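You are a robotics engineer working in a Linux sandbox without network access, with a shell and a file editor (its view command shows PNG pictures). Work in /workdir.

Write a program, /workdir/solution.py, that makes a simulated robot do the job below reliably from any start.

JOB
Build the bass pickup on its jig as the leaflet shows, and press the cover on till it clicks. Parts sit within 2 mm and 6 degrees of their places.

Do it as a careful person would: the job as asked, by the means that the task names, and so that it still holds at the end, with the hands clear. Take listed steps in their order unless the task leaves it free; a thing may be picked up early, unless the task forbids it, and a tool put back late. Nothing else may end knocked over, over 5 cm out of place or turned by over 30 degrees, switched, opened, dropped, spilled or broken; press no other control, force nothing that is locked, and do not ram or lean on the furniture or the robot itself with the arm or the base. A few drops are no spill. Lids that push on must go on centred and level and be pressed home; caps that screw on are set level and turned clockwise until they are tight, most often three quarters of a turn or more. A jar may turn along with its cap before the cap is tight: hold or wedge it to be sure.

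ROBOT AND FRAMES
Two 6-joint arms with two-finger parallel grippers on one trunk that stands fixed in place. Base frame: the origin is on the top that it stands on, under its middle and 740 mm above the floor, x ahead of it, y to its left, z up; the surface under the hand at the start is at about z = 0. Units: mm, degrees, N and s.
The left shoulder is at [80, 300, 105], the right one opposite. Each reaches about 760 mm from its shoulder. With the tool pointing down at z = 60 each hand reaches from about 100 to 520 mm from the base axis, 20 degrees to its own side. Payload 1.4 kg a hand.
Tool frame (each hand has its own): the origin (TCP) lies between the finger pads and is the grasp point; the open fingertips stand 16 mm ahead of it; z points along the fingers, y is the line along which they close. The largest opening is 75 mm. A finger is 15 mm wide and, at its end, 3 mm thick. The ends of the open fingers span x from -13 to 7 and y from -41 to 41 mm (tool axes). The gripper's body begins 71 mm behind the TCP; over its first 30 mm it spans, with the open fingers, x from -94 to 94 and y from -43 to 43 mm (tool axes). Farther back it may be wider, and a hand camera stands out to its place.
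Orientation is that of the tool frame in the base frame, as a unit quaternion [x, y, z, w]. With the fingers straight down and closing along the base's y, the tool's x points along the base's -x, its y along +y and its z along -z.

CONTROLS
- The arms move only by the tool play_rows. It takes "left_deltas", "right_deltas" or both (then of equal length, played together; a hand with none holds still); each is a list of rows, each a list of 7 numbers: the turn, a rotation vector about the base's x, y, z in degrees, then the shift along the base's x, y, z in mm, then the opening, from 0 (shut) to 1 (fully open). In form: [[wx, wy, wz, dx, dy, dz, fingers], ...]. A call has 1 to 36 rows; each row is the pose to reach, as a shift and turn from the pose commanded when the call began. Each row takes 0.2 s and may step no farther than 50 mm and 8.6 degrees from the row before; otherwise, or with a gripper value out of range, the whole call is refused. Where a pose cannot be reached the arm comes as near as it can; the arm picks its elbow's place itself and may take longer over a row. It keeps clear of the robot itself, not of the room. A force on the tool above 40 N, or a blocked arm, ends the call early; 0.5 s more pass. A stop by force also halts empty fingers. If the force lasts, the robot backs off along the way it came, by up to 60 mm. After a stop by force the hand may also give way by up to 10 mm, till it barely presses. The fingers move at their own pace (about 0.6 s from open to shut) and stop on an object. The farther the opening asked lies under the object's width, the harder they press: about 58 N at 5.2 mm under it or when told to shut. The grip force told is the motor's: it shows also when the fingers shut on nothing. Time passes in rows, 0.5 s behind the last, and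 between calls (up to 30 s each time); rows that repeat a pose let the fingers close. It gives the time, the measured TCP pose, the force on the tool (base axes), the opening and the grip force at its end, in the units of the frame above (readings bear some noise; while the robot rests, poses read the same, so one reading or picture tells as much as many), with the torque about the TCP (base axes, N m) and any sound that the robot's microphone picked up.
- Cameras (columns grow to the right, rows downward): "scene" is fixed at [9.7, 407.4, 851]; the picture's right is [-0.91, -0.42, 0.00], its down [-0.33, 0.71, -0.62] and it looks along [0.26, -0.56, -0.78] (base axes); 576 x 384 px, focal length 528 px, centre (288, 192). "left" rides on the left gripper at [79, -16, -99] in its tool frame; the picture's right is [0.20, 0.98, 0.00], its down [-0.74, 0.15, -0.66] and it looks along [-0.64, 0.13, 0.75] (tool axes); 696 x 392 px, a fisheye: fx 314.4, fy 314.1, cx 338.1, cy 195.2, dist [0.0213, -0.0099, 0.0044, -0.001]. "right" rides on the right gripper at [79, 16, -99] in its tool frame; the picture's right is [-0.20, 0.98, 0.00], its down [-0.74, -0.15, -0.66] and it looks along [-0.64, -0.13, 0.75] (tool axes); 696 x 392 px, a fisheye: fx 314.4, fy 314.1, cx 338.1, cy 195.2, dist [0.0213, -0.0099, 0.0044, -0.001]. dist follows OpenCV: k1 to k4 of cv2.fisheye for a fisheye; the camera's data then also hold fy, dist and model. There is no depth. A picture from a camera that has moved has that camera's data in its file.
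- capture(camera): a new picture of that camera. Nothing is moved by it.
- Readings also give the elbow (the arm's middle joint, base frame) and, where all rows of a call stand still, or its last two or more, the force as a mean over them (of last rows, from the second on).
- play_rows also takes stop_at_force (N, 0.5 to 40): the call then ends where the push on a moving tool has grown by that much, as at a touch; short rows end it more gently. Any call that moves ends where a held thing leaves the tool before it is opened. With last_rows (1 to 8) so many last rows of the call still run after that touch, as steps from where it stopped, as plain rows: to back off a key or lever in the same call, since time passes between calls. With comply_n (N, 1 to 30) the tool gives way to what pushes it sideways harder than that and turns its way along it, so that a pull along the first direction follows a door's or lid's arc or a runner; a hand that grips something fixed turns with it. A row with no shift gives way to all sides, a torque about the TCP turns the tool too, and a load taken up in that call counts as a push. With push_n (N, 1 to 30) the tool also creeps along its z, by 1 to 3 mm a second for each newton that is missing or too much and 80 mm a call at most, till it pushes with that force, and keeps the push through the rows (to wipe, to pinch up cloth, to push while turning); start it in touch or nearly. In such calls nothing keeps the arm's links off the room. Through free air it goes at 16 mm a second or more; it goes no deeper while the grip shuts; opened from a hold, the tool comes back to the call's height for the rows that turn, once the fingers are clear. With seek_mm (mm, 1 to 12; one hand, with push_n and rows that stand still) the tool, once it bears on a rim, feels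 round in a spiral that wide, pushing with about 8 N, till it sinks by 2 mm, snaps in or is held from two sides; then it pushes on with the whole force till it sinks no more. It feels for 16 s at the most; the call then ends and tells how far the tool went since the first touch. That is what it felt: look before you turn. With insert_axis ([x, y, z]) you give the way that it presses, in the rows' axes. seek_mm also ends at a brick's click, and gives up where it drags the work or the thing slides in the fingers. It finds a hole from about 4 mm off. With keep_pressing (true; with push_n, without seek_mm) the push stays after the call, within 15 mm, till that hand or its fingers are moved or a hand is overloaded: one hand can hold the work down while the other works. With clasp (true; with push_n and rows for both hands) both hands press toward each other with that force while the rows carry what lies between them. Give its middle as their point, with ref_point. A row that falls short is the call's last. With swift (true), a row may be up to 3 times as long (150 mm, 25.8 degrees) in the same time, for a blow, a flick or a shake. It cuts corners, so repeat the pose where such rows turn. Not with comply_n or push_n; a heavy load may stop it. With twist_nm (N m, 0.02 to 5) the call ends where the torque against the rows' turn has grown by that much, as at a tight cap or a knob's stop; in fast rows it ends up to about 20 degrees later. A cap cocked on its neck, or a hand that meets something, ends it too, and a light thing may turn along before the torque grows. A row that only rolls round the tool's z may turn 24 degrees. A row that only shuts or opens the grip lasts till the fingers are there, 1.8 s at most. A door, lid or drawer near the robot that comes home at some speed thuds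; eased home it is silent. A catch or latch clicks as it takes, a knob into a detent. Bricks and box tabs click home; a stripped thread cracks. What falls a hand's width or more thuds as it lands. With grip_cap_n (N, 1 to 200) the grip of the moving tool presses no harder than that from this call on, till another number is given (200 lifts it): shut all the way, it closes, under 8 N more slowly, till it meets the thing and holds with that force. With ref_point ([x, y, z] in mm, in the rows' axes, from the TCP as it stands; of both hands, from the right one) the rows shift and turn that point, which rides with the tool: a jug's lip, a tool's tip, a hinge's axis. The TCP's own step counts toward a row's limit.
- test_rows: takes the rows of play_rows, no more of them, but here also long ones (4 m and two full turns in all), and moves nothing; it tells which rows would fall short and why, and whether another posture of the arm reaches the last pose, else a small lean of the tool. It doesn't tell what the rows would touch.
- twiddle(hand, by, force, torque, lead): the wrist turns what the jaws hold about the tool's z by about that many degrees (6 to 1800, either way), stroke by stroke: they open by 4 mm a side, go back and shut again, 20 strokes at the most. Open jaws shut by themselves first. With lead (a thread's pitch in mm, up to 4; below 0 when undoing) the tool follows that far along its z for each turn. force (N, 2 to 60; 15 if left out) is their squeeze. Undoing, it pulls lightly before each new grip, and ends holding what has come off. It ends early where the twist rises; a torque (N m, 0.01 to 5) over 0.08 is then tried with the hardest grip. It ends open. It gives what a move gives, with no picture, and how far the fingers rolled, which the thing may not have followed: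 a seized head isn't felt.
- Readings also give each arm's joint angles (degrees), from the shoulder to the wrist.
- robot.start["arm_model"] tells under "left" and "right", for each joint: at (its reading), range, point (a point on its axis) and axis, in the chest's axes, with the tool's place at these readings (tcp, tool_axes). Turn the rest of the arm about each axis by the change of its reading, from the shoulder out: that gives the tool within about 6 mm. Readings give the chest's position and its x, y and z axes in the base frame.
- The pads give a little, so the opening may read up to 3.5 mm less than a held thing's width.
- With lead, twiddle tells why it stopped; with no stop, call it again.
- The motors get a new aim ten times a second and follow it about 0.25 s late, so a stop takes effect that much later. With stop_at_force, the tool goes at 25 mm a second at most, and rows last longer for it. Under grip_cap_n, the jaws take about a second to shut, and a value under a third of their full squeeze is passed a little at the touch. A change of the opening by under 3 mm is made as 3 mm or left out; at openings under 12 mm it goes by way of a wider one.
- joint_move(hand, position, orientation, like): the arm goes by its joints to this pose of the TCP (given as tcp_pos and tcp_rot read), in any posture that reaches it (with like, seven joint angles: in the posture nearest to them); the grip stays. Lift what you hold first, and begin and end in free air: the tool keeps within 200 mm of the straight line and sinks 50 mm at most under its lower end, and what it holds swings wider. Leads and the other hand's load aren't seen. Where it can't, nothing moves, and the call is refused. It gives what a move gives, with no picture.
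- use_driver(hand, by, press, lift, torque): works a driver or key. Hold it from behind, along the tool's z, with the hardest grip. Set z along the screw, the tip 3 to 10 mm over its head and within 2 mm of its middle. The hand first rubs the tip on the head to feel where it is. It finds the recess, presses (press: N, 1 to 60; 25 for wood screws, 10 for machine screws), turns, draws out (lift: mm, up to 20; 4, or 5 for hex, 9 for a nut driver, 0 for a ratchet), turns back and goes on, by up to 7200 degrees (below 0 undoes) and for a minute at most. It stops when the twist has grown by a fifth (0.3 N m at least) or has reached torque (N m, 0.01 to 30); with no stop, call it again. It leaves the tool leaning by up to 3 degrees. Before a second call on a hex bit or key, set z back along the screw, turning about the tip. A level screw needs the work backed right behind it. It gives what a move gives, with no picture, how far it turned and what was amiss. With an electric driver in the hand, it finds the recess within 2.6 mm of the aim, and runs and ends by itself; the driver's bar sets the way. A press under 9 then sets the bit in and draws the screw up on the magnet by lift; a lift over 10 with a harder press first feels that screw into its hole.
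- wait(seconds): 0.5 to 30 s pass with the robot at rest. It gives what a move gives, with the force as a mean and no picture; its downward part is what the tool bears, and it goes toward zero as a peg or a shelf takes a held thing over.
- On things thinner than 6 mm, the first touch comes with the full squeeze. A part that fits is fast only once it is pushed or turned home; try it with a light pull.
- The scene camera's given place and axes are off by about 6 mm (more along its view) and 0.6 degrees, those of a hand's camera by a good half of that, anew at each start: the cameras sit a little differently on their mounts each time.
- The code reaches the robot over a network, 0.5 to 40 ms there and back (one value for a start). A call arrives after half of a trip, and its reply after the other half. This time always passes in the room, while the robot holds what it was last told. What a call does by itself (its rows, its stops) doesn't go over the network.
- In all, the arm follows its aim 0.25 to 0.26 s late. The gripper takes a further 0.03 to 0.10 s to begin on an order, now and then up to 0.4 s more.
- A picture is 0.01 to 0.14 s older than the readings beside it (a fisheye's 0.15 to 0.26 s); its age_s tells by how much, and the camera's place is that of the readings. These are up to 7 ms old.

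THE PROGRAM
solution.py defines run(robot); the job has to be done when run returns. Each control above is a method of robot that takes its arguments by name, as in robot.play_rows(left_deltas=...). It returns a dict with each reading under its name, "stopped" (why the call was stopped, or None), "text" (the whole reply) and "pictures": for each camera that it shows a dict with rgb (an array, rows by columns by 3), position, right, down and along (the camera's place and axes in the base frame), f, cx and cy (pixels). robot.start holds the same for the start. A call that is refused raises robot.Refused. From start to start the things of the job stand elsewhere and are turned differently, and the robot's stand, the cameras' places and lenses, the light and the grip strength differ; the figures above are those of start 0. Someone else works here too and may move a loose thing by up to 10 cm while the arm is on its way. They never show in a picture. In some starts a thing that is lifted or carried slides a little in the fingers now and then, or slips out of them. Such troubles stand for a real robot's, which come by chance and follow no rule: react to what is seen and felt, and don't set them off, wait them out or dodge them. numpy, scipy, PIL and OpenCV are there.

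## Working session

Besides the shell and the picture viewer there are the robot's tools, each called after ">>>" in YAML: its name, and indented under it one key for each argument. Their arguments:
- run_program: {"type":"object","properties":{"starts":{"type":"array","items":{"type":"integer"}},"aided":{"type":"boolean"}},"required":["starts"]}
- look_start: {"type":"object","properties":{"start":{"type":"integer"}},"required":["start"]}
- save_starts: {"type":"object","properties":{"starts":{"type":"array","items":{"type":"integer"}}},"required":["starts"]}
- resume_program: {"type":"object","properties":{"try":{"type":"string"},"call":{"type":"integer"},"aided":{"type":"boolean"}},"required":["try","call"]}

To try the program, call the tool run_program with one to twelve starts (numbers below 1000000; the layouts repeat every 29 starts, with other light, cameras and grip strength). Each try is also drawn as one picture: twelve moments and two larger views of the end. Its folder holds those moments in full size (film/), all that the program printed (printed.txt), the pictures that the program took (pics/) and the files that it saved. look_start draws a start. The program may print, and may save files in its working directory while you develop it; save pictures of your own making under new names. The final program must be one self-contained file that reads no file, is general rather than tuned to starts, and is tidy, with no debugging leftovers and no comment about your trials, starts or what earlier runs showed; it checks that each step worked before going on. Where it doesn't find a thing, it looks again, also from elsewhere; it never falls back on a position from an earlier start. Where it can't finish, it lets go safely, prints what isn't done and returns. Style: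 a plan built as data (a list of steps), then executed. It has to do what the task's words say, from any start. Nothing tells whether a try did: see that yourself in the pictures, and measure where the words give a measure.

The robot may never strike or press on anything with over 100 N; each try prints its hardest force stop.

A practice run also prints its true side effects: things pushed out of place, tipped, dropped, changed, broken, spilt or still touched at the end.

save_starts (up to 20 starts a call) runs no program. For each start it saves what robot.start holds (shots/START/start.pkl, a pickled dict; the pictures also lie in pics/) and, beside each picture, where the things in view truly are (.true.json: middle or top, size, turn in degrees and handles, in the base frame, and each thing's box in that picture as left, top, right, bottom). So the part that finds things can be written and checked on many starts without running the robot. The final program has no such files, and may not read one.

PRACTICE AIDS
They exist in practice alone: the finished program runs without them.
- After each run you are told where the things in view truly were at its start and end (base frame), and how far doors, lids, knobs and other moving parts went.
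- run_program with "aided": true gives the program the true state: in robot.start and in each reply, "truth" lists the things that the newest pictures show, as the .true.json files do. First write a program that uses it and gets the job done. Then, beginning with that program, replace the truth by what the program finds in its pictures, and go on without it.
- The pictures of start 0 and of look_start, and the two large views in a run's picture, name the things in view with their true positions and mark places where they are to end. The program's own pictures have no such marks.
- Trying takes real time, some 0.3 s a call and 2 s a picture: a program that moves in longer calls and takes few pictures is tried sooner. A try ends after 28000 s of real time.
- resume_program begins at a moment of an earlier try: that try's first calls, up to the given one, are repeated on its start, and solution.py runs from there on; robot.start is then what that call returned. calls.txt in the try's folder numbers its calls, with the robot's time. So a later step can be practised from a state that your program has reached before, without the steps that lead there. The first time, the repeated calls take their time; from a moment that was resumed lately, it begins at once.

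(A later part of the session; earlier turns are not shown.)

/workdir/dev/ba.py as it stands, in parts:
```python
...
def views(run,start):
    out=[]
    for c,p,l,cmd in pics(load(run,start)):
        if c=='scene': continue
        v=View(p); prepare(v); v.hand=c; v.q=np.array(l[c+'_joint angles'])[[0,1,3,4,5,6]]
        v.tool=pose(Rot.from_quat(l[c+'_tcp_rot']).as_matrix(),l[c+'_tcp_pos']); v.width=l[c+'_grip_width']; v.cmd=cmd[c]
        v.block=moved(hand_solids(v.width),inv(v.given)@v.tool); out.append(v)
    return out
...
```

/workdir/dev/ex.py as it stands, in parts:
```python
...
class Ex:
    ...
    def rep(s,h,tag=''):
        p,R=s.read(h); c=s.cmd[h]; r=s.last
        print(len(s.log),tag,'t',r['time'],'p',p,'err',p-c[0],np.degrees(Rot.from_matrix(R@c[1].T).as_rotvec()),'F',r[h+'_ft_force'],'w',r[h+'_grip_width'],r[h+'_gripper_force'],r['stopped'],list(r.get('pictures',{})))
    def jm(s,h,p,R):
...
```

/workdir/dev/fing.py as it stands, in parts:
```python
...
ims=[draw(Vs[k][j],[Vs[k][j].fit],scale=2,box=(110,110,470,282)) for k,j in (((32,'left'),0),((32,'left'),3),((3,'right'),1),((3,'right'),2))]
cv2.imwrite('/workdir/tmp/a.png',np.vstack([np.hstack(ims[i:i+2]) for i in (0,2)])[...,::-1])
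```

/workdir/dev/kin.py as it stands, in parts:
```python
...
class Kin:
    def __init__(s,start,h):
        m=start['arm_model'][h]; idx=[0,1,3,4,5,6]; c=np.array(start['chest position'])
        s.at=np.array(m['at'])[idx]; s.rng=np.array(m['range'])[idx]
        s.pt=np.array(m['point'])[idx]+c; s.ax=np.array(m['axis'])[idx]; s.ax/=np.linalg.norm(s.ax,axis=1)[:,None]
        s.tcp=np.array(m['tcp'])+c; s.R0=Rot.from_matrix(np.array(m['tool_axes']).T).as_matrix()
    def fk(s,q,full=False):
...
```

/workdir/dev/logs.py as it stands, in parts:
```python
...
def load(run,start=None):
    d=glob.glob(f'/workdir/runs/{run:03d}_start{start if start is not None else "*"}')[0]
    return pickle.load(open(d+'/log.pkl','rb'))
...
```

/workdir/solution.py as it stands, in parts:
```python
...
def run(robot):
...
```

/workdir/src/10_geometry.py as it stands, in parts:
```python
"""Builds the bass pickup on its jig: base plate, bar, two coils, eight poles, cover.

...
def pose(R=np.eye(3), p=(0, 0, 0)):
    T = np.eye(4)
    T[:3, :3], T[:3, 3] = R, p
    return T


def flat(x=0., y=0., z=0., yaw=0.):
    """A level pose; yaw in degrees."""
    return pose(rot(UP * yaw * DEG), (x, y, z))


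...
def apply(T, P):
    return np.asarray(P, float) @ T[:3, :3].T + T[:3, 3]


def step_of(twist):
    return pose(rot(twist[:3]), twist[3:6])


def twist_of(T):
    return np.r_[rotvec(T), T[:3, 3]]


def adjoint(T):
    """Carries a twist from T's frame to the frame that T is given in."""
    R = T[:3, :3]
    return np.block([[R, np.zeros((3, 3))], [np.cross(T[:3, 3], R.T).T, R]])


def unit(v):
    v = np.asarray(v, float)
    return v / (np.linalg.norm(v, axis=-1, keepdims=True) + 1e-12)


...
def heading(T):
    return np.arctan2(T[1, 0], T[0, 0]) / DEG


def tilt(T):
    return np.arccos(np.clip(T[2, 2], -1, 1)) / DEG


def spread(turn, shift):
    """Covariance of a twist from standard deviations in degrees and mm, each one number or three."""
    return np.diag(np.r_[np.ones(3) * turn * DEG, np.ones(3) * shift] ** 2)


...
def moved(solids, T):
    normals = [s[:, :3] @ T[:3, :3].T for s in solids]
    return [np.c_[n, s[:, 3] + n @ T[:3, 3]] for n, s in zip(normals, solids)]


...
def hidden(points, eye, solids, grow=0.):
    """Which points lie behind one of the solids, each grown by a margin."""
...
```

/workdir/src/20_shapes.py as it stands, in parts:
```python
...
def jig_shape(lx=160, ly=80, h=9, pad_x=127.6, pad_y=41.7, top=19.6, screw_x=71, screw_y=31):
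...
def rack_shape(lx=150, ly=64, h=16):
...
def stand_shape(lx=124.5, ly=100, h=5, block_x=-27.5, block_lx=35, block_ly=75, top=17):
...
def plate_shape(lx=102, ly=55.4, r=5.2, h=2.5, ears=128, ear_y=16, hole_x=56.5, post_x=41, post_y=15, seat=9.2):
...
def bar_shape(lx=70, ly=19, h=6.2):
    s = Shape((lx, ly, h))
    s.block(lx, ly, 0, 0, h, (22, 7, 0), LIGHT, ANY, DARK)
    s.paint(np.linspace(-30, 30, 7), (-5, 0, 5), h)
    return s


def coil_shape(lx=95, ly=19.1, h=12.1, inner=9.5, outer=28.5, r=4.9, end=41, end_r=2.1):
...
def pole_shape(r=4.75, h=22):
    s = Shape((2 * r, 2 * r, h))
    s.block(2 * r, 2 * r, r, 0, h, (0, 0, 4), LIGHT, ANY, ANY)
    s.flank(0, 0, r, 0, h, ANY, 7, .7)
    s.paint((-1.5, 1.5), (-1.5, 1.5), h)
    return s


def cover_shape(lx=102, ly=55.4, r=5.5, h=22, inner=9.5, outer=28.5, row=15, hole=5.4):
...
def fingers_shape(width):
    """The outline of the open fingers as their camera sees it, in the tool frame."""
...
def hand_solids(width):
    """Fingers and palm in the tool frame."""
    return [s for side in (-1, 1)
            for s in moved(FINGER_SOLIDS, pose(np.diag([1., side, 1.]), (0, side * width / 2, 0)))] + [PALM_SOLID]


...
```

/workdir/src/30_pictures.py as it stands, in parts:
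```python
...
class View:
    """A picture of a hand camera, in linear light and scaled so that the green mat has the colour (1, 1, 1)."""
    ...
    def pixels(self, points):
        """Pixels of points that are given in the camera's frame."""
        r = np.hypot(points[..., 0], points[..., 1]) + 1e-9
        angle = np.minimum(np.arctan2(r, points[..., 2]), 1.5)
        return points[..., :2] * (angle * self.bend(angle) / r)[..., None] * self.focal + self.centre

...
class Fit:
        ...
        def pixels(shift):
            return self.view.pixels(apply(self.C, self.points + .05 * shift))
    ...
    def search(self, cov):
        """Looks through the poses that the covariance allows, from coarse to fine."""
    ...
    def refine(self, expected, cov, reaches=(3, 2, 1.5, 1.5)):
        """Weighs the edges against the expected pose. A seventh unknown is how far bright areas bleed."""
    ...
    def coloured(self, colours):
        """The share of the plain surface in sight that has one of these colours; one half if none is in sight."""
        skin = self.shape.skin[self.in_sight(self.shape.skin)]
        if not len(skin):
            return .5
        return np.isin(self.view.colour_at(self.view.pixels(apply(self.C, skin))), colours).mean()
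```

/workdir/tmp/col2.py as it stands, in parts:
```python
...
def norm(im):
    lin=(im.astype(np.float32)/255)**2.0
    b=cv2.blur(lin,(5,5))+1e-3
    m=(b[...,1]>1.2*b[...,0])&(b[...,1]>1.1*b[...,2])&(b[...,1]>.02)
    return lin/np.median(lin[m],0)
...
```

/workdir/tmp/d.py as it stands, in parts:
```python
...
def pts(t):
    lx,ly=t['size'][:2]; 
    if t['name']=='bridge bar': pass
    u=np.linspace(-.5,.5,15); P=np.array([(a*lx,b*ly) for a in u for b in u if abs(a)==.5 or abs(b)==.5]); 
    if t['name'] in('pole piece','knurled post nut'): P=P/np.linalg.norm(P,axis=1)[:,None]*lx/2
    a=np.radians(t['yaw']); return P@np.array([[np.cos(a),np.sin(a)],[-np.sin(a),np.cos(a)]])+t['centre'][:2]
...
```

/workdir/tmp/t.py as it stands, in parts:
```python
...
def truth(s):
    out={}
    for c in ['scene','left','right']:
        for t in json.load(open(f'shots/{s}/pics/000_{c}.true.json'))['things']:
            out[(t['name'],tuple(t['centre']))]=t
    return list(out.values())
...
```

```bash
cd /workdir/src
cat > 40_filter.py <<'E'


# ---------------------------------------------------------------- what is known, and how well

class Filter:
    """One Gaussian over the errors of all its members. A member has a slot in it and takes corrections by shift()."""

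    def __init__(self):
        self.cov, self.members = np.zeros((0, 0)), []

    def join(self, member, cov):
        member.slot = np.arange(len(cov)) + len(self.cov)
        self.cov = block_diag(self.cov, cov)
        self.members.append(member)

    def leave(self, member):
        self.members.remove(member)
        self.cov = np.delete(np.delete(self.cov, member.slot, 0), member.slot, 1)
        for other in self.members:
            other.slot = other.slot - len(member.slot) * (other.slot[0] > member.slot[0])

    def select(self, slot):
        return np.eye(len(self.cov))[slot]

    def of(self, G):
        return G @ self.cov @ G.T

    def change(self, slot, G, noise):
        """The errors in the slot become G times all errors, plus noise."""
        self.cov[slot] = G @ self.cov
        self.cov[:, slot] = self.cov @ G.T
        self.cov[np.ix_(slot, slot)] += noise

    def loosen(self, slot, noise):
        self.change(slot, self.select(slot), noise)

    def learn(self, G, cov, outcome, information):
        """G times the errors had this covariance; a measurement with this information has put it at the outcome."""
        cross = self.cov @ G.T
        correction = cross @ np.linalg.solve(cov, outcome)
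        self.cov -= cross @ information @ np.linalg.solve(np.eye(len(cov)) + cov @ information, cross.T)
        self.cov = (self.cov + self.cov.T) / 2
        for member in self.members:
            member.shift(correction[member.slot])

    def measure(self, G, value, noise):
        cov = self.of(G)
        self.learn(G, cov, cov @ np.linalg.solve(cov + noise, value), np.linalg.inv(noise))


class Chain:
    """The six joints of an arm as the robot describes them; angles in radians."""
    JOINTS = [0, 1, 3, 4, 5, 6]

    def __init__(self, start, side):
        model = start["arm_model"][side]
        chest = pose(np.transpose(start["chest axes"]), start["chest position"])
        self.at, self.limits = (np.array(model[key])[self.JOINTS] * DEG for key in ("at", "range"))
        self.points = apply(chest, np.array(model["point"])[self.JOINTS])
        self.axes = unit(np.array(model["axis"])[self.JOINTS] @ chest[:3, :3].T)
        self.tool = chest @ pose(Rotation.from_matrix(np.transpose(model["tool_axes"])).as_matrix(), model["tcp"])
        self.foot = self.points[0] * (1, 1, 0)

    def forward(self, q):
        """The tool's pose, the joints' twists as columns, and the joints' places."""
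        R, t, axes, points = np.eye(3), np.zeros(3), [], []
        for axis, point, angle in zip(self.axes, self.points, q - self.at):
            axes.append(R @ axis)
            points.append(R @ point + t)
            R = R @ rot(axis * angle)
            t = points[-1] - R @ point
        return pose(R, t) @ self.tool, np.c_[axes, np.cross(points, axes)].T, np.array(points)

    def bearing(self, point):
        return np.arctan2(*(point - self.foot)[1::-1]) / DEG

    def solve(self, T, guess=None):
        """Joint angles for a pose, and the least room to a limit in degrees: below zero if it is out of reach."""
        q = guess
        if q is None:
            q, swing = self.at.copy(), self.bearing(T[:3, 3]) - self.bearing(self.tool[:3, 3])
            q[0] += swing * DEG * np.sign(self.axes[0, 2])
            roll = heading(T @ inv(self.tool)) - swing
            q[5] += ((roll + 180) % 360 - 180) * DEG * np.sign(self.axes[5, 2])
        scale = np.array([200, 200, 200, 1, 1, 1])
        for _ in range(25):
            now, twists, _ = self.forward(q)
            back = inv(now)
            error = twist_of(back @ T) * scale
            if np.linalg.norm(error) < .02:
                return q, min((q - self.limits[:, 0]).min(), (self.limits[:, 1] - q).min()) / DEG
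            J = scale[:, None] * (adjoint(back) @ twists)
            change = np.linalg.solve(J.T @ J + 10 * np.eye(6), J.T @ error)
            q = q + change * min(1, .4 / np.abs(change).max())
        return q, -90.


class ArmModel:
    """Where an arm's tool and camera truly are, given its readings."""
    STAND, ZERO, SAG, PLAY, HERE, MOUNT = (slice(6 * i, 6 * i + 6) for i in range(6))

    def __init__(self, start, side, known):
        self.side, self.known, self.chain = side, known, Chain(start, side)
        self.errors = np.zeros(36)
        self.errors[self.SAG] = np.array([0, .06, .05, .6, .6, 0]) * DEG    # per N m
        self.errors[self.PLAY] = np.array([.1, .02, .02, .03, .06, .03]) * DEG
        self.unexplained = spread(.1, .35)
        known.join(self, block_diag(spread(.7, 9), np.diag((np.array([1, 1, 1, 2.5, 2.5, 2]) * DEG) ** 2),
                                    np.diag((np.array([.01, .06, .15, .3, .5, .01]) * DEG) ** 2),
                                    np.eye(6) * (.025 * DEG) ** 2, self.unexplained, spread(.45, 3.5)))
        self.q, self.slack, self.read, self.mounts = None, np.zeros(6), None, []
        self.note(start)

    def shift(self, correction):
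        self.errors += correction

    def note(self, reply):
        """Takes in the readings of a reply."""
        self.width = reply[self.side + "_grip_width"]
        self.force = np.array(reply[self.side + "_ft_force"])
        read = pose(Rotation.from_quat(reply[self.side + "_tcp_rot"]).as_matrix(), reply[self.side + "_tcp_pos"])
        if self.read is not None and np.allclose(read, self.read):
            return
        q = self.chain.solve(read, np.array(reply[self.side + "_joint angles"])[Chain.JOINTS] * DEG)[0]
        if self.read is not None:
            self.slack = np.clip(self.slack + (q - self.q) / np.maximum(self.errors[self.PLAY], .03 * DEG), -1, 1)
            kept = np.exp(-.02 - np.linalg.norm(twist_of(inv(self.read) @ read) * (200, 200, 200, 1, 1, 1)) / 100)
            slot = self.slot[self.HERE]
            self.errors[self.HERE] *= kept
            self.known.change(slot, kept * self.known.select(slot), (1 - kept ** 2) * self.unexplained)
        self.read, self.q = read, q

    def torques(self, q):
        """Gravity's torque on each joint, from rough masses at the elbow, the wrist and the hand."""
        tool, twists, points = self.chain.forward(q)
        total = np.zeros(6)
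        for at, kg, joints in ((points[2], .9, 2), (points[3], .7, 3), (points[4], .4, 4),
                               (apply(tool, -100 * UP), .8, 6)):
            total[:joints] += (np.r_[np.cross(at, -UP), -UP] @ twists)[:joints] * kg * .00981
        return total

    def correction(self, q, slack):
        """What turns the read pose at these joint angles into the true one."""
        e, foot = self.errors, pose(p=self.chain.foot)
        bent = q + e[self.ZERO] + e[self.SAG] * self.torques(q) - e[self.PLAY] * slack
        return foot @ step_of(e[self.STAND]) @ inv(foot) @ self.chain.forward(bent)[0] @ inv(self.chain.forward(q)[0])

    @property
    def tool(self):
        return self.correction(self.q, self.slack) @ self.read @ step_of(self.errors[self.HERE])

    @property
    def mount(self):
        nominal = self.mounts[0] @ step_of(np.mean([twist_of(inv(self.mounts[0]) @ m) for m in self.mounts], 0))
        return nominal @ step_of(self.errors[self.MOUNT])

    @property
    def camera(self):
        return self.tool @ self.mount

    def reading_for(self, T, guess=None):
        """The reading, its joint angles and their room to the limits when the tool truly is at T."""
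        T = T @ inv(step_of(self.errors[self.HERE]))
        read = inv(self.correction(self.q, 0)) @ T
        for _ in range(3):
            guess, room = self.chain.solve(read, guess)
            if room == -90:
                break
            read = inv(self.correction(guess, self.slack)) @ T
        return read, guess, room

    def tool_errors(self):
        """The tool's twist in its own frame as a linear function of the filter's errors."""
        into = adjoint(inv(self.tool))
        joints = into @ self.chain.forward(self.q)[1]
        G = np.hstack([into @ adjoint(pose(p=self.chain.foot)), joints, joints * self.torques(self.q),
                       -joints * self.slack, np.eye(6), np.zeros((6, 6))])
        return G @ self.known.select(self.slot)

    def mount_errors(self):
        return self.known.select(self.slot[self.MOUNT])
E
cat > 50_bench.py <<'E'


# ---------------------------------------------------------------- the things on the bench

@dataclass
class Kind:
    name: str
    shape: Shape
    colours: tuple
    count: int = 1
    fixed: bool = False


JIG = Kind("jig", jig_shape(), (PINE,), fixed=True)
STAND = Kind("stand", stand_shape(), (WALNUT,), fixed=True)
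RACK = Kind("rack", rack_shape(), (WALNUT,), fixed=True)
PLATE = Kind("base plate", plate_shape(), (BRASS,))
COVER = Kind("cover", cover_shape(), (BLACK,))
COIL = Kind("coil", coil_shape(), (CREAM,), 2)
BAR = Kind("bar", bar_shape(), (SLATE,))
POLE = Kind("pole piece", pole_shape(), (STEEL, CREAM, SLATE), 8)
KINDS = [JIG, STAND, RACK, PLATE, COVER, COIL, BAR, POLE]
FIT_ERROR = spread(.08, .06)


class Thing:
    """Its pose T is in the base frame, or in the tool frame of the arm that holds it."""

    def __init__(self, kind, T):
        self.kind, self.shape, self.T = kind, kind.shape, T
        self.holder, self.built, self.fit = None, False, None
        self.hits = self.misses = 0

    def shift(self, correction):
        self.T = self.T @ step_of(correction)

    @property
    def middle(self):
        return apply(self.T, UP * self.shape.size[2] / 2)


class Bench:
    """Keeps track of the things, from the pictures that it is given."""

    def __init__(self, known):
        self.known, self.things = known, []

    def all(self, kind):
        return [t for t in self.things if t.kind is kind]

    def forget(self, thing):
        self.known.leave(thing)
        self.things.remove(thing)

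    def floor(self, point, without=None):
        """The height of the fixed or built things at a place."""
        heights = np.arange(60, 0, -.1)
        column = np.c_[np.tile(point[:2], (len(heights), 1)), heights]
        inside = np.zeros(len(heights), bool)
        for thing in self.things:
            if (thing.kind.fixed or thing.built) and thing is not without:
                for s in moved(thing.shape.solids, thing.T):
                    inside |= (column @ s[:, :3].T <= s[:, 3]).all(1)
        return heights[inside].max(initial=0)

    def relative(self, thing, arm):
        """The thing's pose in the arm's camera, and its twist as a linear function of the filter's errors."""
        C = inv(arm.mount if thing.holder else arm.camera) @ thing.T
        camera = arm.mount_errors() + (0 if thing.holder else adjoint(inv(arm.mount)) @ arm.tool_errors())
        return C, self.known.select(thing.slot) - adjoint(inv(C)) @ camera

    def blockers(self, arm, C, shape, but=None):
        """The solids that may hide a shape at C, in the camera's frame."""
        from_tool, from_base = inv(arm.mount), inv(arm.camera)
        solids = moved(hand_solids(arm.width + 1), from_tool)
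        for other in self.things:
            if other is not but and other.holder in (None, arm):
                D = (from_tool if other.holder else from_base) @ other.T
                span = sum(np.linalg.norm(s.size * (.5, .5, 1)) / np.linalg.norm(P[:3, 3])
                           for s, P in ((shape, C), (other.shape, D)))
                if np.linalg.norm(unit(C[:3, 3]) - unit(D[:3, 3])) < 1.2 * span:
                    solids += moved(other.shape.solids, D)
        return solids

    def calibrate(self, arm, view):
        """Finds where the camera sits on the hand from the outline of the open fingers."""
        C = inv(arm.mount)
        G = -adjoint(inv(C)) @ arm.mount_errors()
        cov = self.known.of(G) + spread(.2, .15)
        fit = Fit(view, fingers_shape(arm.width), C).run(cov)
        if fit.share > .6:
            self.known.learn(G, cov, twist_of(inv(C) @ fit.C), fit.information)
        return fit.share > .6

    def convincing(self, kind, fit):
        return fit.share > .6 and len(fit.points) >= 14 and fit.coloured(kind.colours) >= .5

    def track(self, thing, arm, view, slip=0):
        """Looks for a thing where it is expected. Gives True if it is there, False if not, None if it can't tell."""
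        C, G = self.relative(thing, arm)
        if C[2, 3] < 0 or np.linalg.norm(C[:3, 3]) > 520:
            return None
        cov = self.known.of(G) + FIT_ERROR + slip
        fit = Fit(view, thing.shape, C, self.blockers(arm, C, thing.shape, thing))
        if len(fit.points) < 14 or fit.exposed < .15:
            return None
        sure = np.sqrt(np.trace(cov[3:, 3:])) < thing.shape.size[0] / 2
        if not sure and thing.kind is POLE:
            return None
        thing.fit = fit.run(cov)
        if not self.convincing(thing.kind, fit):
            return False if sure and fit.exposed > .5 and np.linalg.norm(C[:3, 3]) < 380 else None
        self.known.loosen(thing.slot, slip)
        self.known.learn(G, cov, twist_of(inv(C) @ fit.C), fit.information)
        return True

    def review(self, arm, view):
        """Updates all things in the picture, and forgets loose ones that aren't where they were."""
        def order(thing):
            return KINDS.index(thing.kind), np.linalg.norm(thing.middle - arm.tool[:3, 3])
        for thing in sorted((t for t in self.things if not t.holder), key=order):
            thing.seen = self.track(thing, arm, view)
            if thing.seen:
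                thing.hits, thing.misses = thing.hits + 1, 0
            elif thing.seen is False and not thing.built:
                thing.misses += 1
                gone = thing.fit.coloured((MAT,)) > .6
                if thing.misses >= thing.hits or not thing.kind.fixed and (gone or thing.misses > 2):
                    self.forget(thing)

    def patches(self, arm, view, colours):
        """The rays, in the base frame, of each patch of these colours that no known thing accounts for."""
        camera = arm.camera
        count, labels, stats, _ = cv2.connectedComponentsWithStats(np.isin(view.colours, colours).astype(np.uint8))
        taken = [s for t in self.things if not t.holder and set(t.kind.colours) & set(colours)
                 for s in moved(t.shape.solids[:2], t.T)]
        hand = moved(hand_solids(arm.width), arm.tool)
        hand += [s for t in self.things if t.holder is arm for s in moved(t.shape.solids, arm.tool @ t.T)]
        for label in range(1, count):
            u, v, w, h, area = stats[label]
            if area < 25:
                continue
            uv = np.argwhere(labels[v:v + h, u:u + w] == label)[::1 + area // 500, ::-1] + (u, v)
            rays = view.rays(uv) @ camera[:3, :3].T
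            rays = rays[view.inside(uv) & (rays[:, 2] < -.25)]
            ground = camera[:3, 3] - rays * camera[2, 3] / rays[:, 2:]
            free = ~hidden(ground, camera[:3, 3], hand, 2.5)
            if free.sum() >= 20 and hidden(ground[free], camera[:3, 3], taken, 2).mean() < .6:
                yield rays[free]

    def guesses(self, kind, rays, eye):
        """Poses in which a thing of this kind would make such a patch, each with its doubt in tilt and height."""
        def on_plane(z):
            return (eye + rays * (z - eye[2]) / rays[:, 2:])[:, :2]
        length, width, height = kind.shape.size
        mid = {COIL.name: height, BAR.name: 14, PLATE.name: 6, JIG.name: 7}.get(kind.name, height / 2)
        centre, sides, angle = cv2.minAreaRect(on_plane(mid).astype(np.float32))
        angle += 90 * (sides[1] > sides[0])
        slant = np.linalg.norm(centre - eye[:2]) / eye[2]
        smear = 12 + slant * (20 if kind in (PLATE, STAND) else height)
        if np.linalg.norm(np.r_[centre, 0] - eye) > 480:
            return
        if kind is POLE:
            if 7 < max(sides) < 22 + smear and 4 < min(sides) < 26:
                for z in {self.floor(on_plane(level + mid).mean(0)) for level in (0, 9, 17)}:
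                    yield flat(*on_plane(z + mid).mean(0), z), .05, .1 + .2 * (z > 0)
                middle = np.r_[on_plane(width / 2).mean(0), width / 2]
                angle += 180 * (apply(inv(flat(*middle, angle)), eye)[0] < 0)
                yield flat(*middle, angle) @ pose(rot((0, np.pi / 2, 0))) @ flat(z=-mid), .05, .1
        elif .75 * length < max(sides) < 1.1 * length + smear and .6 * width < min(sides) < 1.1 * width + smear:
            if kind is PLATE:
                yield flat(*centre, 4, angle), 7, 6
            elif kind is BAR:
                yield flat(*centre, 9, angle), 1.5, 6
            else:
                z = 0 if kind.fixed else max(self.floor(p) for p in cv2.boxPoints((centre, (length, width), angle)))
                for turn in (0, 90, 180, 270) if kind is STAND else (0,):
                    yield flat(*centre, z / 2, angle + turn), *((6, 6) if z else (.05, .1))

    def attempt(self, kind, T, lean, rise, arm, view):
        """Fits a guess. Gives the fit and the guess's covariance."""
        level = adjoint(inv(T) @ pose(p=T[:3, 3]))
        prior = level @ spread((lean, lean, 30), (40, 40, rise)) @ level.T
        C = inv(arm.camera) @ T
        G = adjoint(inv(C)) @ (arm.mount_errors() + adjoint(inv(arm.mount)) @ arm.tool_errors())
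        ray, off = unit(inv(C)[:3, 3]), 1.5 + kind.shape.size[0] / 35
        patch = block_diag(np.outer(T[2, :3], T[2, :3]) / ((25 if kind is POLE else 4) * DEG) ** 2,
                           (np.eye(3) - np.outer(ray, ray)) / off ** 2)
        cov = self.known.of(G) + prior + FIT_ERROR
        fit = Fit(view, kind.shape, C, self.blockers(arm, C, kind.shape))
        fit.search(np.linalg.inv(np.linalg.inv(cov) + patch))
        fit.refine(C, cov, (4, 3, 2, 1.5, 1.5))
        return fit, T, prior

    def discover(self, arm, view, kinds):
        """Adds the things of these kinds that the picture shows and that aren't known yet."""
        for kind in kinds:
            if kind.fixed and self.all(kind):
                continue
            for rays in list(self.patches(arm, view, kind.colours)):
                tries = [self.attempt(kind, *guess, arm, view) for guess in self.guesses(kind, rays, arm.camera[:3, 3])]
                tries = [t for t in tries if self.convincing(kind, t[0]) and t[0].share > .7 and t[0].exposed > .45]
                if tries:
                    self.admit(kind, *max(tries, key=lambda t: t[0].share), arm)

    def admit(self, kind, fit, guess, prior, arm):
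        thing = Thing(kind, guess)
        middle = apply(arm.camera @ fit.C, UP * kind.shape.size[2] / 2)
        for other in self.things:
            if not other.holder and gap(middle[None], moved(other.shape.solids[:1], other.T)) < 4 * (kind is POLE):
                return
        self.known.join(thing, prior)
        self.things.append(thing)
        C, G = self.relative(thing, arm)
        self.known.learn(G, self.known.of(G) + FIT_ERROR, twist_of(inv(C) @ fit.C), fit.information)
        thing.hits, thing.seen, thing.fit = 1, True, fit
E
cat > ../build.sh <<'E'
#!/bin/bash
# build.sh [experiment.py]: joins the sources into dev/lib.py and solution.py
cd /workdir; cat src/[0-9]*.py > dev/lib.py
if [ -n "$1" ]; then cat dev/lib.py "$1" > solution.py; else cp dev/lib.py solution.py; fi
E
chmod +x ../build.sh; cd ..; cat src/[0-9]*.py > dev/lib.py
cat > dev/viz.py <<'E'
from lib import *
np.set_printoptions(precision=2,suppress=True,linewidth=170)
def draw(rgb,fits,scale=2,box=None,text=''):
    im=cv2.resize(np.ascontiguousarray(rgb).astype(np.uint8),None,fx=scale,fy=scale,interpolation=cv2.INTER_CUBIC)
    for f in fits:
        if f is None or not len(f.points): continue
        uv=f.view.pixels(apply(f.C,f.points)); good=getattr(f,'good',np.zeros(len(uv),bool))
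        for p,g in zip(uv,good): cv2.circle(im,tuple(int(x) for x in ((p+.5)*scale-.5)*8),8,(0,255,255) if g else (255,0,0),-1,cv2.LINE_AA,3)
    im=im[::-1,::-1]
    if box is not None:
        x,y,w,h=[int(b*scale) for b in box]; im=im[y:y+h,x:x+w]
    im=im.copy(); cv2.putText(im,text,(5,15),0,.5,(255,255,0),1); return im
def sheet(ims,cols,path='/workdir/tmp/a.png'):
    ims=list(ims)
    while len(ims)%cols: ims.append(ims[0]*0)
    cv2.imwrite(path,np.vstack([np.hstack(ims[i:i+cols]) for i in range(0,len(ims),cols)])[...,::-1])
PAL=np.array([(40,110,60),(230,180,110),(130,60,20),(255,230,0),(255,255,220),(0,0,0),(70,90,200),(170,170,170),(255,0,255)],np.uint8)
def describe(b):
    return '; '.join(f"{t.kind.name[:5]} {t.middle[0]:.0f},{t.middle[1]:.0f},{t.middle[2]:.1f} y{heading(t.T):.0f} t{tilt(t.T):.0f} h{t.hits}" for t in sorted(b.things,key=lambda t:KINDS.index(t.kind)))
E
cat > tmp/off.py <<'E'
import sys,time,pickle; sys.path[:0]=['/workdir/dev']
from viz import *; from logs import *
st=int(sys.argv[1]); log=load(6,st); start=pickle.load(open('shots/3/start.pkl','rb'))
K=Filter(); A={s:ArmModel(start,s,K) for s in('left','right')}; B=Bench(K); n={'left':0,'right':0}; ims=[]; k=0
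for name,kw,r,cmd in log:
    if 'left_tcp_pos' in r:
        for a in A.values(): a.note(r)
    for c,p in r.get('pictures',{}).items():
        if c=='scene': continue
        k+=1
        if k%3!=1 and n[c]>=2: continue
        t0=time.time(); a=A[c]; v=View(p); a.mounts.append(inv(a.read)@v.given)
        if n[c]<2 and a.width>70: n[c]+=B.calibrate(a,v)
        B.review(a,v); t1=time.time(); B.discover(a,v,KINDS)
        fits=[t for t in B.things if t.fit is not None and t.fit.view is v]
        print(k,c[0],f'{t1-t0:.1f} {time.time()-t1:.1f}',len(B.things),' '.join(f"{t.kind.name[:2]}{t.fit.share*100:.0f}{'' if t.seen else '!'}" for t in fits))
        ims.append((draw(p['rgb'],[t.fit for t in fits],1.3,text=str(k)),cv2.resize(PAL[v.colours][::-1,::-1],None,fx=1.3,fy=1.3)))
print(describe(B))
for a in A.values(): print(a.side,a.errors[:3]/DEG,a.errors[3:6],a.errors[6:24]/DEG,a.errors[33:])
sheet([x for i in (2,8,18) for x in ims[i]],2)
E
OMP_NUM_THREADS=1 python3 tmp/off.py 3
```

```text
1 r 0.1 0.6 6 co98 co100 po98 po90 po80 po71
2 r 0.1 0.4 6 co97 co100 po100 po90 po83 po62
3 r 0.1 0.4 7 co99 co100 po98 po86 po80 po66 po70
4 r 0.1 0.4 9 co98 co100 po94 po89 po81 po72 po70 po74 po71
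5 r 0.1 0.3 10 co99 co100 po94 po82 po87 po66 po69 po75 po72 po72
6 r 0.1 0.4 12 co97 co100 po86 po86 po78 po73 po60 po83 po62 po65 po70 po82
7 r 0.1 0.6 17 co99 co100 po71 po92 po98 ji91 st91 ra100 po70 po70
10 r 0.2 0.3 19 co94 co100 po86 po89 po86 ji93 st83 ra100 ba97 po70 po92
13 r 0.2 0.3 20 co100 po81 po85 po93 po75 ji93 st90 ra99 ba99 po89 co100
16 r 0.2 0.2 19 co98 co100 po86 po85 po89 po47! ji96 st98 ra100 ba98 po87
19 r 0.1 0.3 21 co98 po84 po65 ji93 st99 ba98! po82 po70
22 r 0.2 0.3 21 co92 co100 po84 po93 po90 ji92 st91 ra100 ba100 ba95
25 r 0.2 0.3 21 co90 co100 po81 po74 po53! ji97 st96 ra100 ba98 po92 ba82
28 r 0.2 0.2 22 co86 co100 po72 po81 po83 ji97 st98 ra99 ba95 po82 ba86 po74
31 r 0.2 0.1 22 co90! co100 po87 po78 po87 ji98 st76 ra100 ba96 po90 ba88 po40!
34 r 0.2 0.3 21 co91 co100 po100 po57! po88 po55! po24! ji93 ra100 po89
37 r 0.2 0.3 21 co97 po70 po65 ji97 st86 ba99! po81 ba87 po92
38 l 0.3 0.2 21 co99 po84 po84 po82 ji96 st87 po33! ba78
39 l 0.1 0.2 21 co96 po88 po70 po87 ji98 st96 po42! ba80
40 l 0.1 0.2 20 co97 po93 po75 po87 ji97 st96 ba77
41 l 0.1 0.2 20 co97 po89 po75 po87 ji98 st98 ba82
42 l 0.1 0.3 20 co97 po89 po76 po91 ji98 st98 ba81
43 l 0.1 0.3 20 co99 po89 po78 po87 ji97 st93 ba80
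46 l 0.2 0.3 20 co99 co100 po82 po86 po90 ji93 ra100 ba98 co93 po75
49 l 0.2 0.4 20 co98 co100 po62 ji94 ra100 ba97 co100 po75
52 l 0.2 0.4 21 co91 co93 po78 po66 po48! ji93 st97 ra100 ba95 co100 ba81 po77 po80
55 l 0.2 0.2 21 co99 co85 po80 ji93 st82 ra100 ba92 po82 po64 po70
58 l 0.2 0.2 21 po84 po76 po66 po44! ji90 st95 ra99 ba96 co100 ba80 po35! po68
61 l 0.2 0.1 21 co86! co100 po84 po78 po74 po66 ji96 st95 ra100 ba98 ba78 po82
64 l 0.2 0.2 21 co99 co98 po81 po83 po81 po30! ji94 ra99 ba97 po70
67 l 0.2 0.7 23 co97 co92 po73 po87 po84 po51! ji95 ba93 po90 po52! po73 po84
70 l 0.2 0.2 23 co98 po88 po78 po83 ji97 st95 ba86! po67 po70
jig 319,55,9.5 y91 t0 h26; stand 299,241,2.5 y1 t0 h21; rack 276,-135,8.1 y91 t0 h16; base  206,28,1.6 y100 t0 h15; cover 450,119,10.9 y70 t0 h29; coil 375,-142,6.0 y114 t0 h21; coil 157,-168,6.1 y55 t0 h5; bar 347,242,18.4 y91 t1 h14; pole  392,28,11.1 y-15 t0 h29; pole  420,-43,11.0 y-13 t0 h25; pole  433,-102,11.0 y12 t0 h26; pole  427,-656,4.7 y110 t90 h6; pole  402,-656,4.7 y110 t90 h4; pole  463,-190,11.0 y4 t0 h11; pole  377,-657,4.7 y107 t90 h3; pole  345,-560,4.7 y125 t90 h2; pole  316,-279,4.8 y12 t90 h2; pole  618,-372,4.7 y-96 t90 h1; pole  98,-15,11.0 y17 t0 h6; pole  219,146,11.2 y-23 t0 h3; pole  350,161,11.0 y2 t0 h4; pole  714,14,4.8 y140 t90 h1; pole  507,-88,11.0 y-12 t0 h2
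left [ 0.24 -0.81  0.19] [-22.31   1.26   2.09] [-0.38  0.29  0.02 -2.7   0.49 -0.89  0.    0.05 -0.03  0.7   1.09  0.    0.09  0.    0.01  0.03  0.06  0.04] [ 1.49 -4.13 -3.23]
right [-0.2  -0.76  0.02] [ 6.38 -1.16 -4.85] [ 0.04 -0.11  0.15  2.47 -2.11 -0.17  0.    0.04 -0.05  0.89  0.8  -0.    0.09  0.03  0.03  0.03  0.05  0.04] [ 0.28 -1.59  1.61]
```

View /workdir/tmp/a.png

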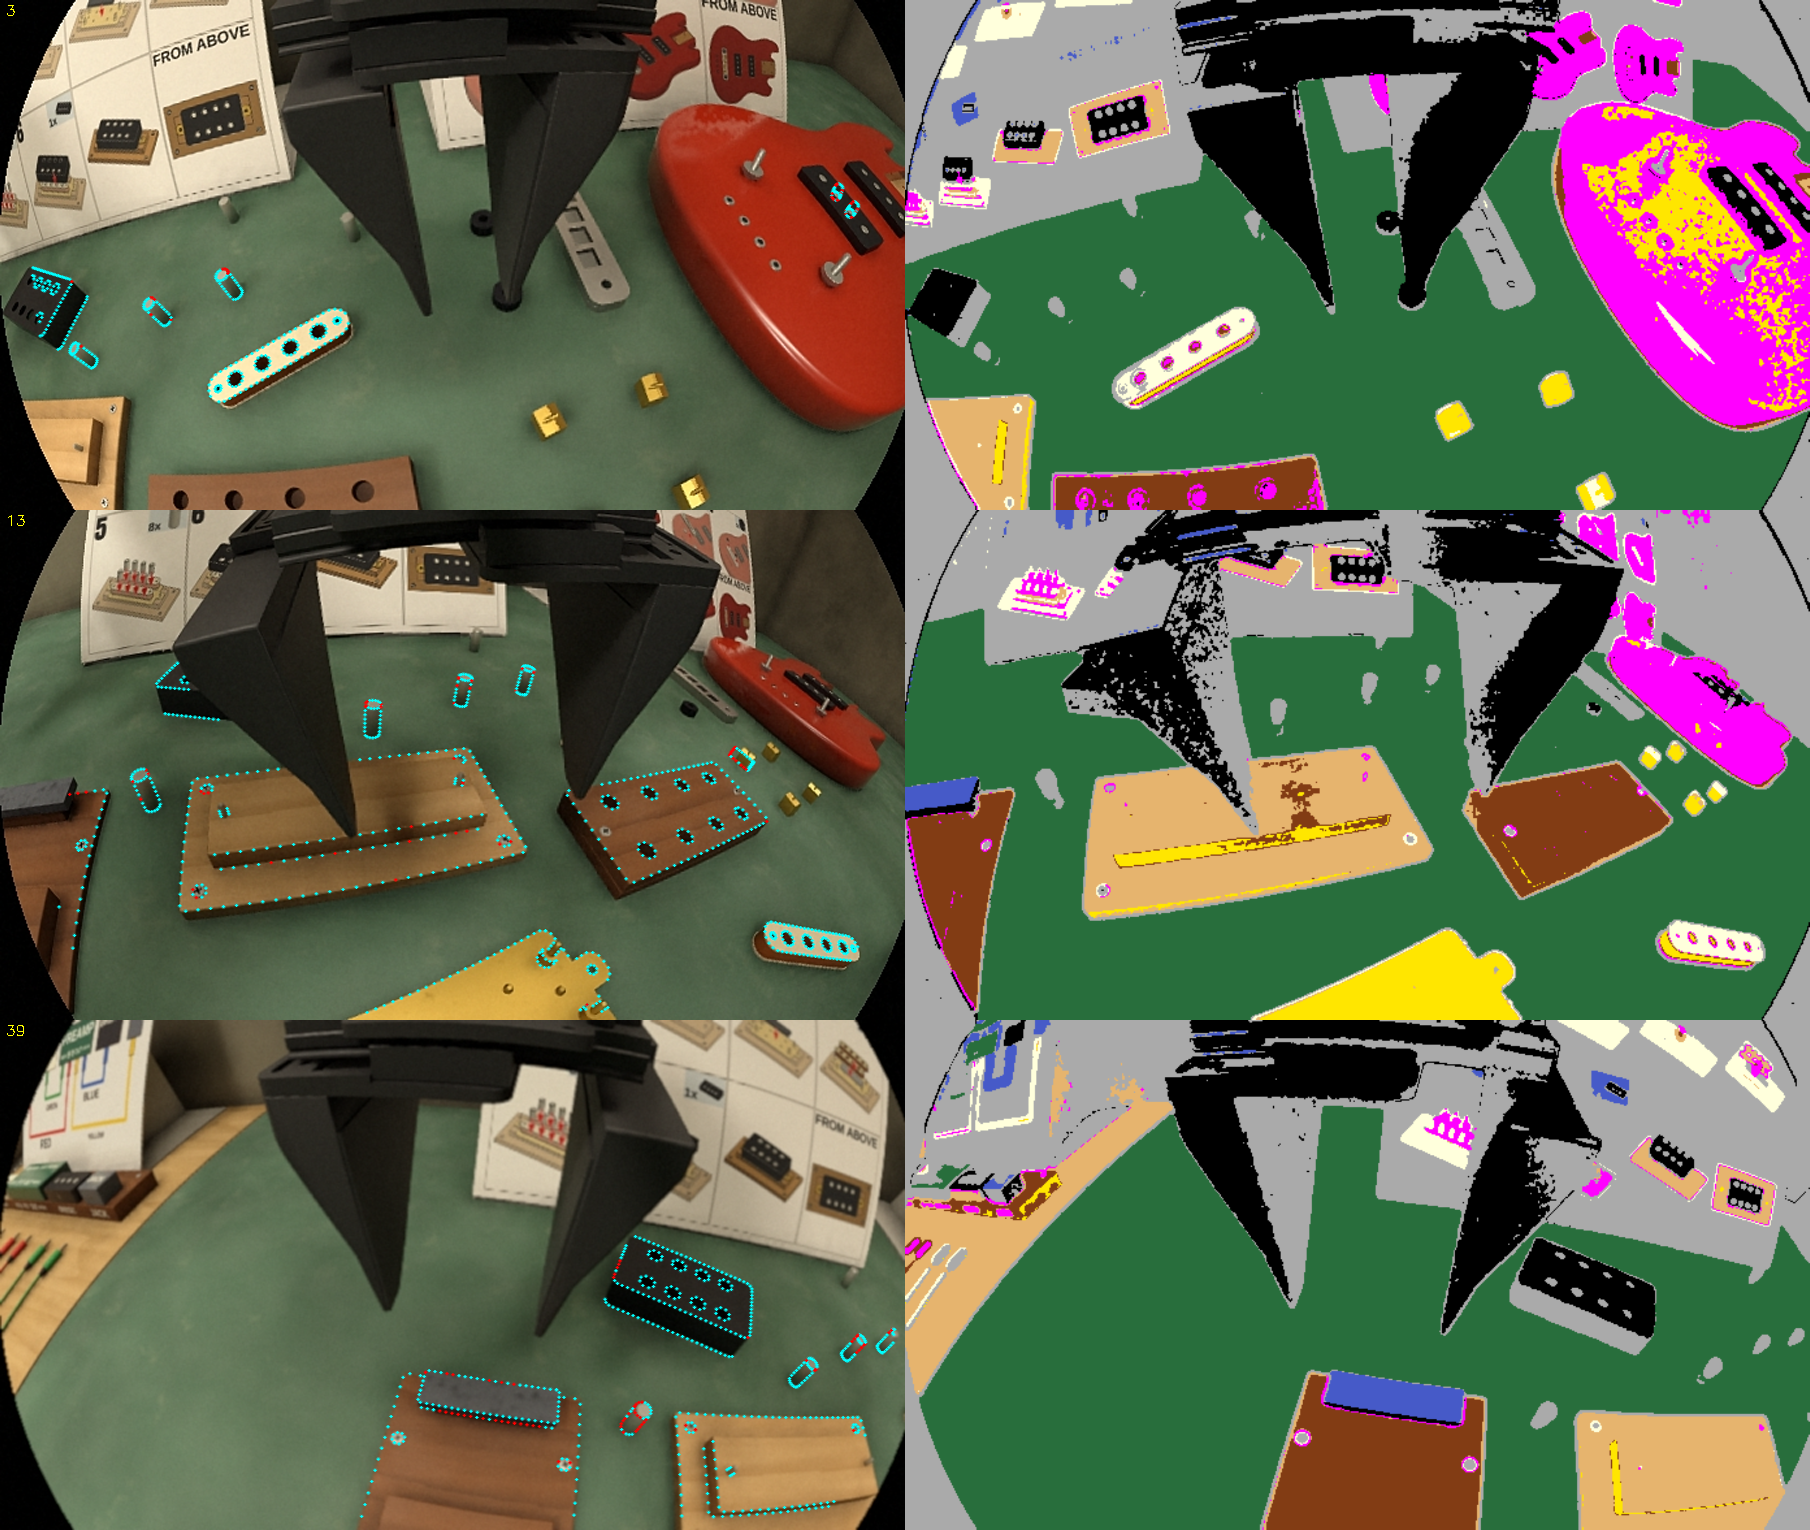

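```bash
cd /workdir; cat > tmp/reach.py <<'E'
import sys,time,pickle; sys.path[:0]=['/workdir/dev','tmp']
from viz import *; from t import truth
start=pickle.load(open('shots/3/start.pkl','rb')); C={s:Chain(start,s) for s in('left','right')}; c=C['left']
for z in (17,40,60,80,110,140):
    out=[]
    for pitch in (30,15,0,-5,-10,-20,-30,-40):
        ok=[r for r in range(50,700,6) if c.solve(flat(60+r,300,z)@pose(rot((0,pitch*DEG,0)))@DOWN)[1]>1]
        out.append(f'{pitch}:{ok[0]}-{ok[-1]}' if ok else f'{pitch}:-')
    print(z,' '.join(out))
for s in range(29):
    for t in truth(s):
        if t['name'] in('brass base plate','alnico bar','wound coil','pickup cover'):
            r,side=min((np.linalg.norm(t['centre'][:2]-C[k].foot[:2]),k) for k in C)
            if r>435 or r<140: print(s,t['name'],int(r),'off radial',int(abs((t['yaw']-C[side].bearing(np.array(t['centre']))+90)%180-90)),end=' | ')
E
OMP_NUM_THREADS=1 python3 tmp/reach.py
```

```text
17 30:50-290 15:50-380 0:50-464 -5:50-488 -10:50-506 -20:50-554 -30:56-596 -40:104-638
40 30:50-266 15:50-362 0:50-452 -5:50-476 -10:50-500 -20:50-542 -30:50-590 -40:92-632
60 30:50-236 15:50-344 0:50-440 -5:50-464 -10:50-494 -20:50-536 -30:50-584 -40:80-626
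80 30:50-200 15:50-320 0:50-422 -5:50-452 -10:50-482 -20:50-524 -30:50-572 -40:62-620
110 30:- 15:68-266 0:50-398 -5:50-428 -10:50-464 -20:50-512 -30:50-560 -40:50-608
140 30:- 15:- 0:92-356 -5:80-398 -10:74-434 -20:62-494 -30:50-542 -40:50-590
0 wound coil 133 off radial 34 | 0 pickup cover 443 off radial 56 | 2 wound coil 475 off radial 44 | 3 pickup cover 441 off radial 84 | 4 pickup cover 453 off radial 9 | 5 pickup cover 475 off radial 24 | 6 pickup cover 439 off radial 3 | 9 wound coil 456 off radial 1 | 11 wound coil 436 off radial 2 | 14 wound coil 504 off radial 63 | 18 pickup cover 470 off radial 33 | 21 wound coil 436 off radial 69 | 22 wound coil 493 off radial 42 | 23 wound coil 447 off radial 14 | 24 wound coil 493 off radial 17 | 25 wound coil 139 off radial 57 | 
```

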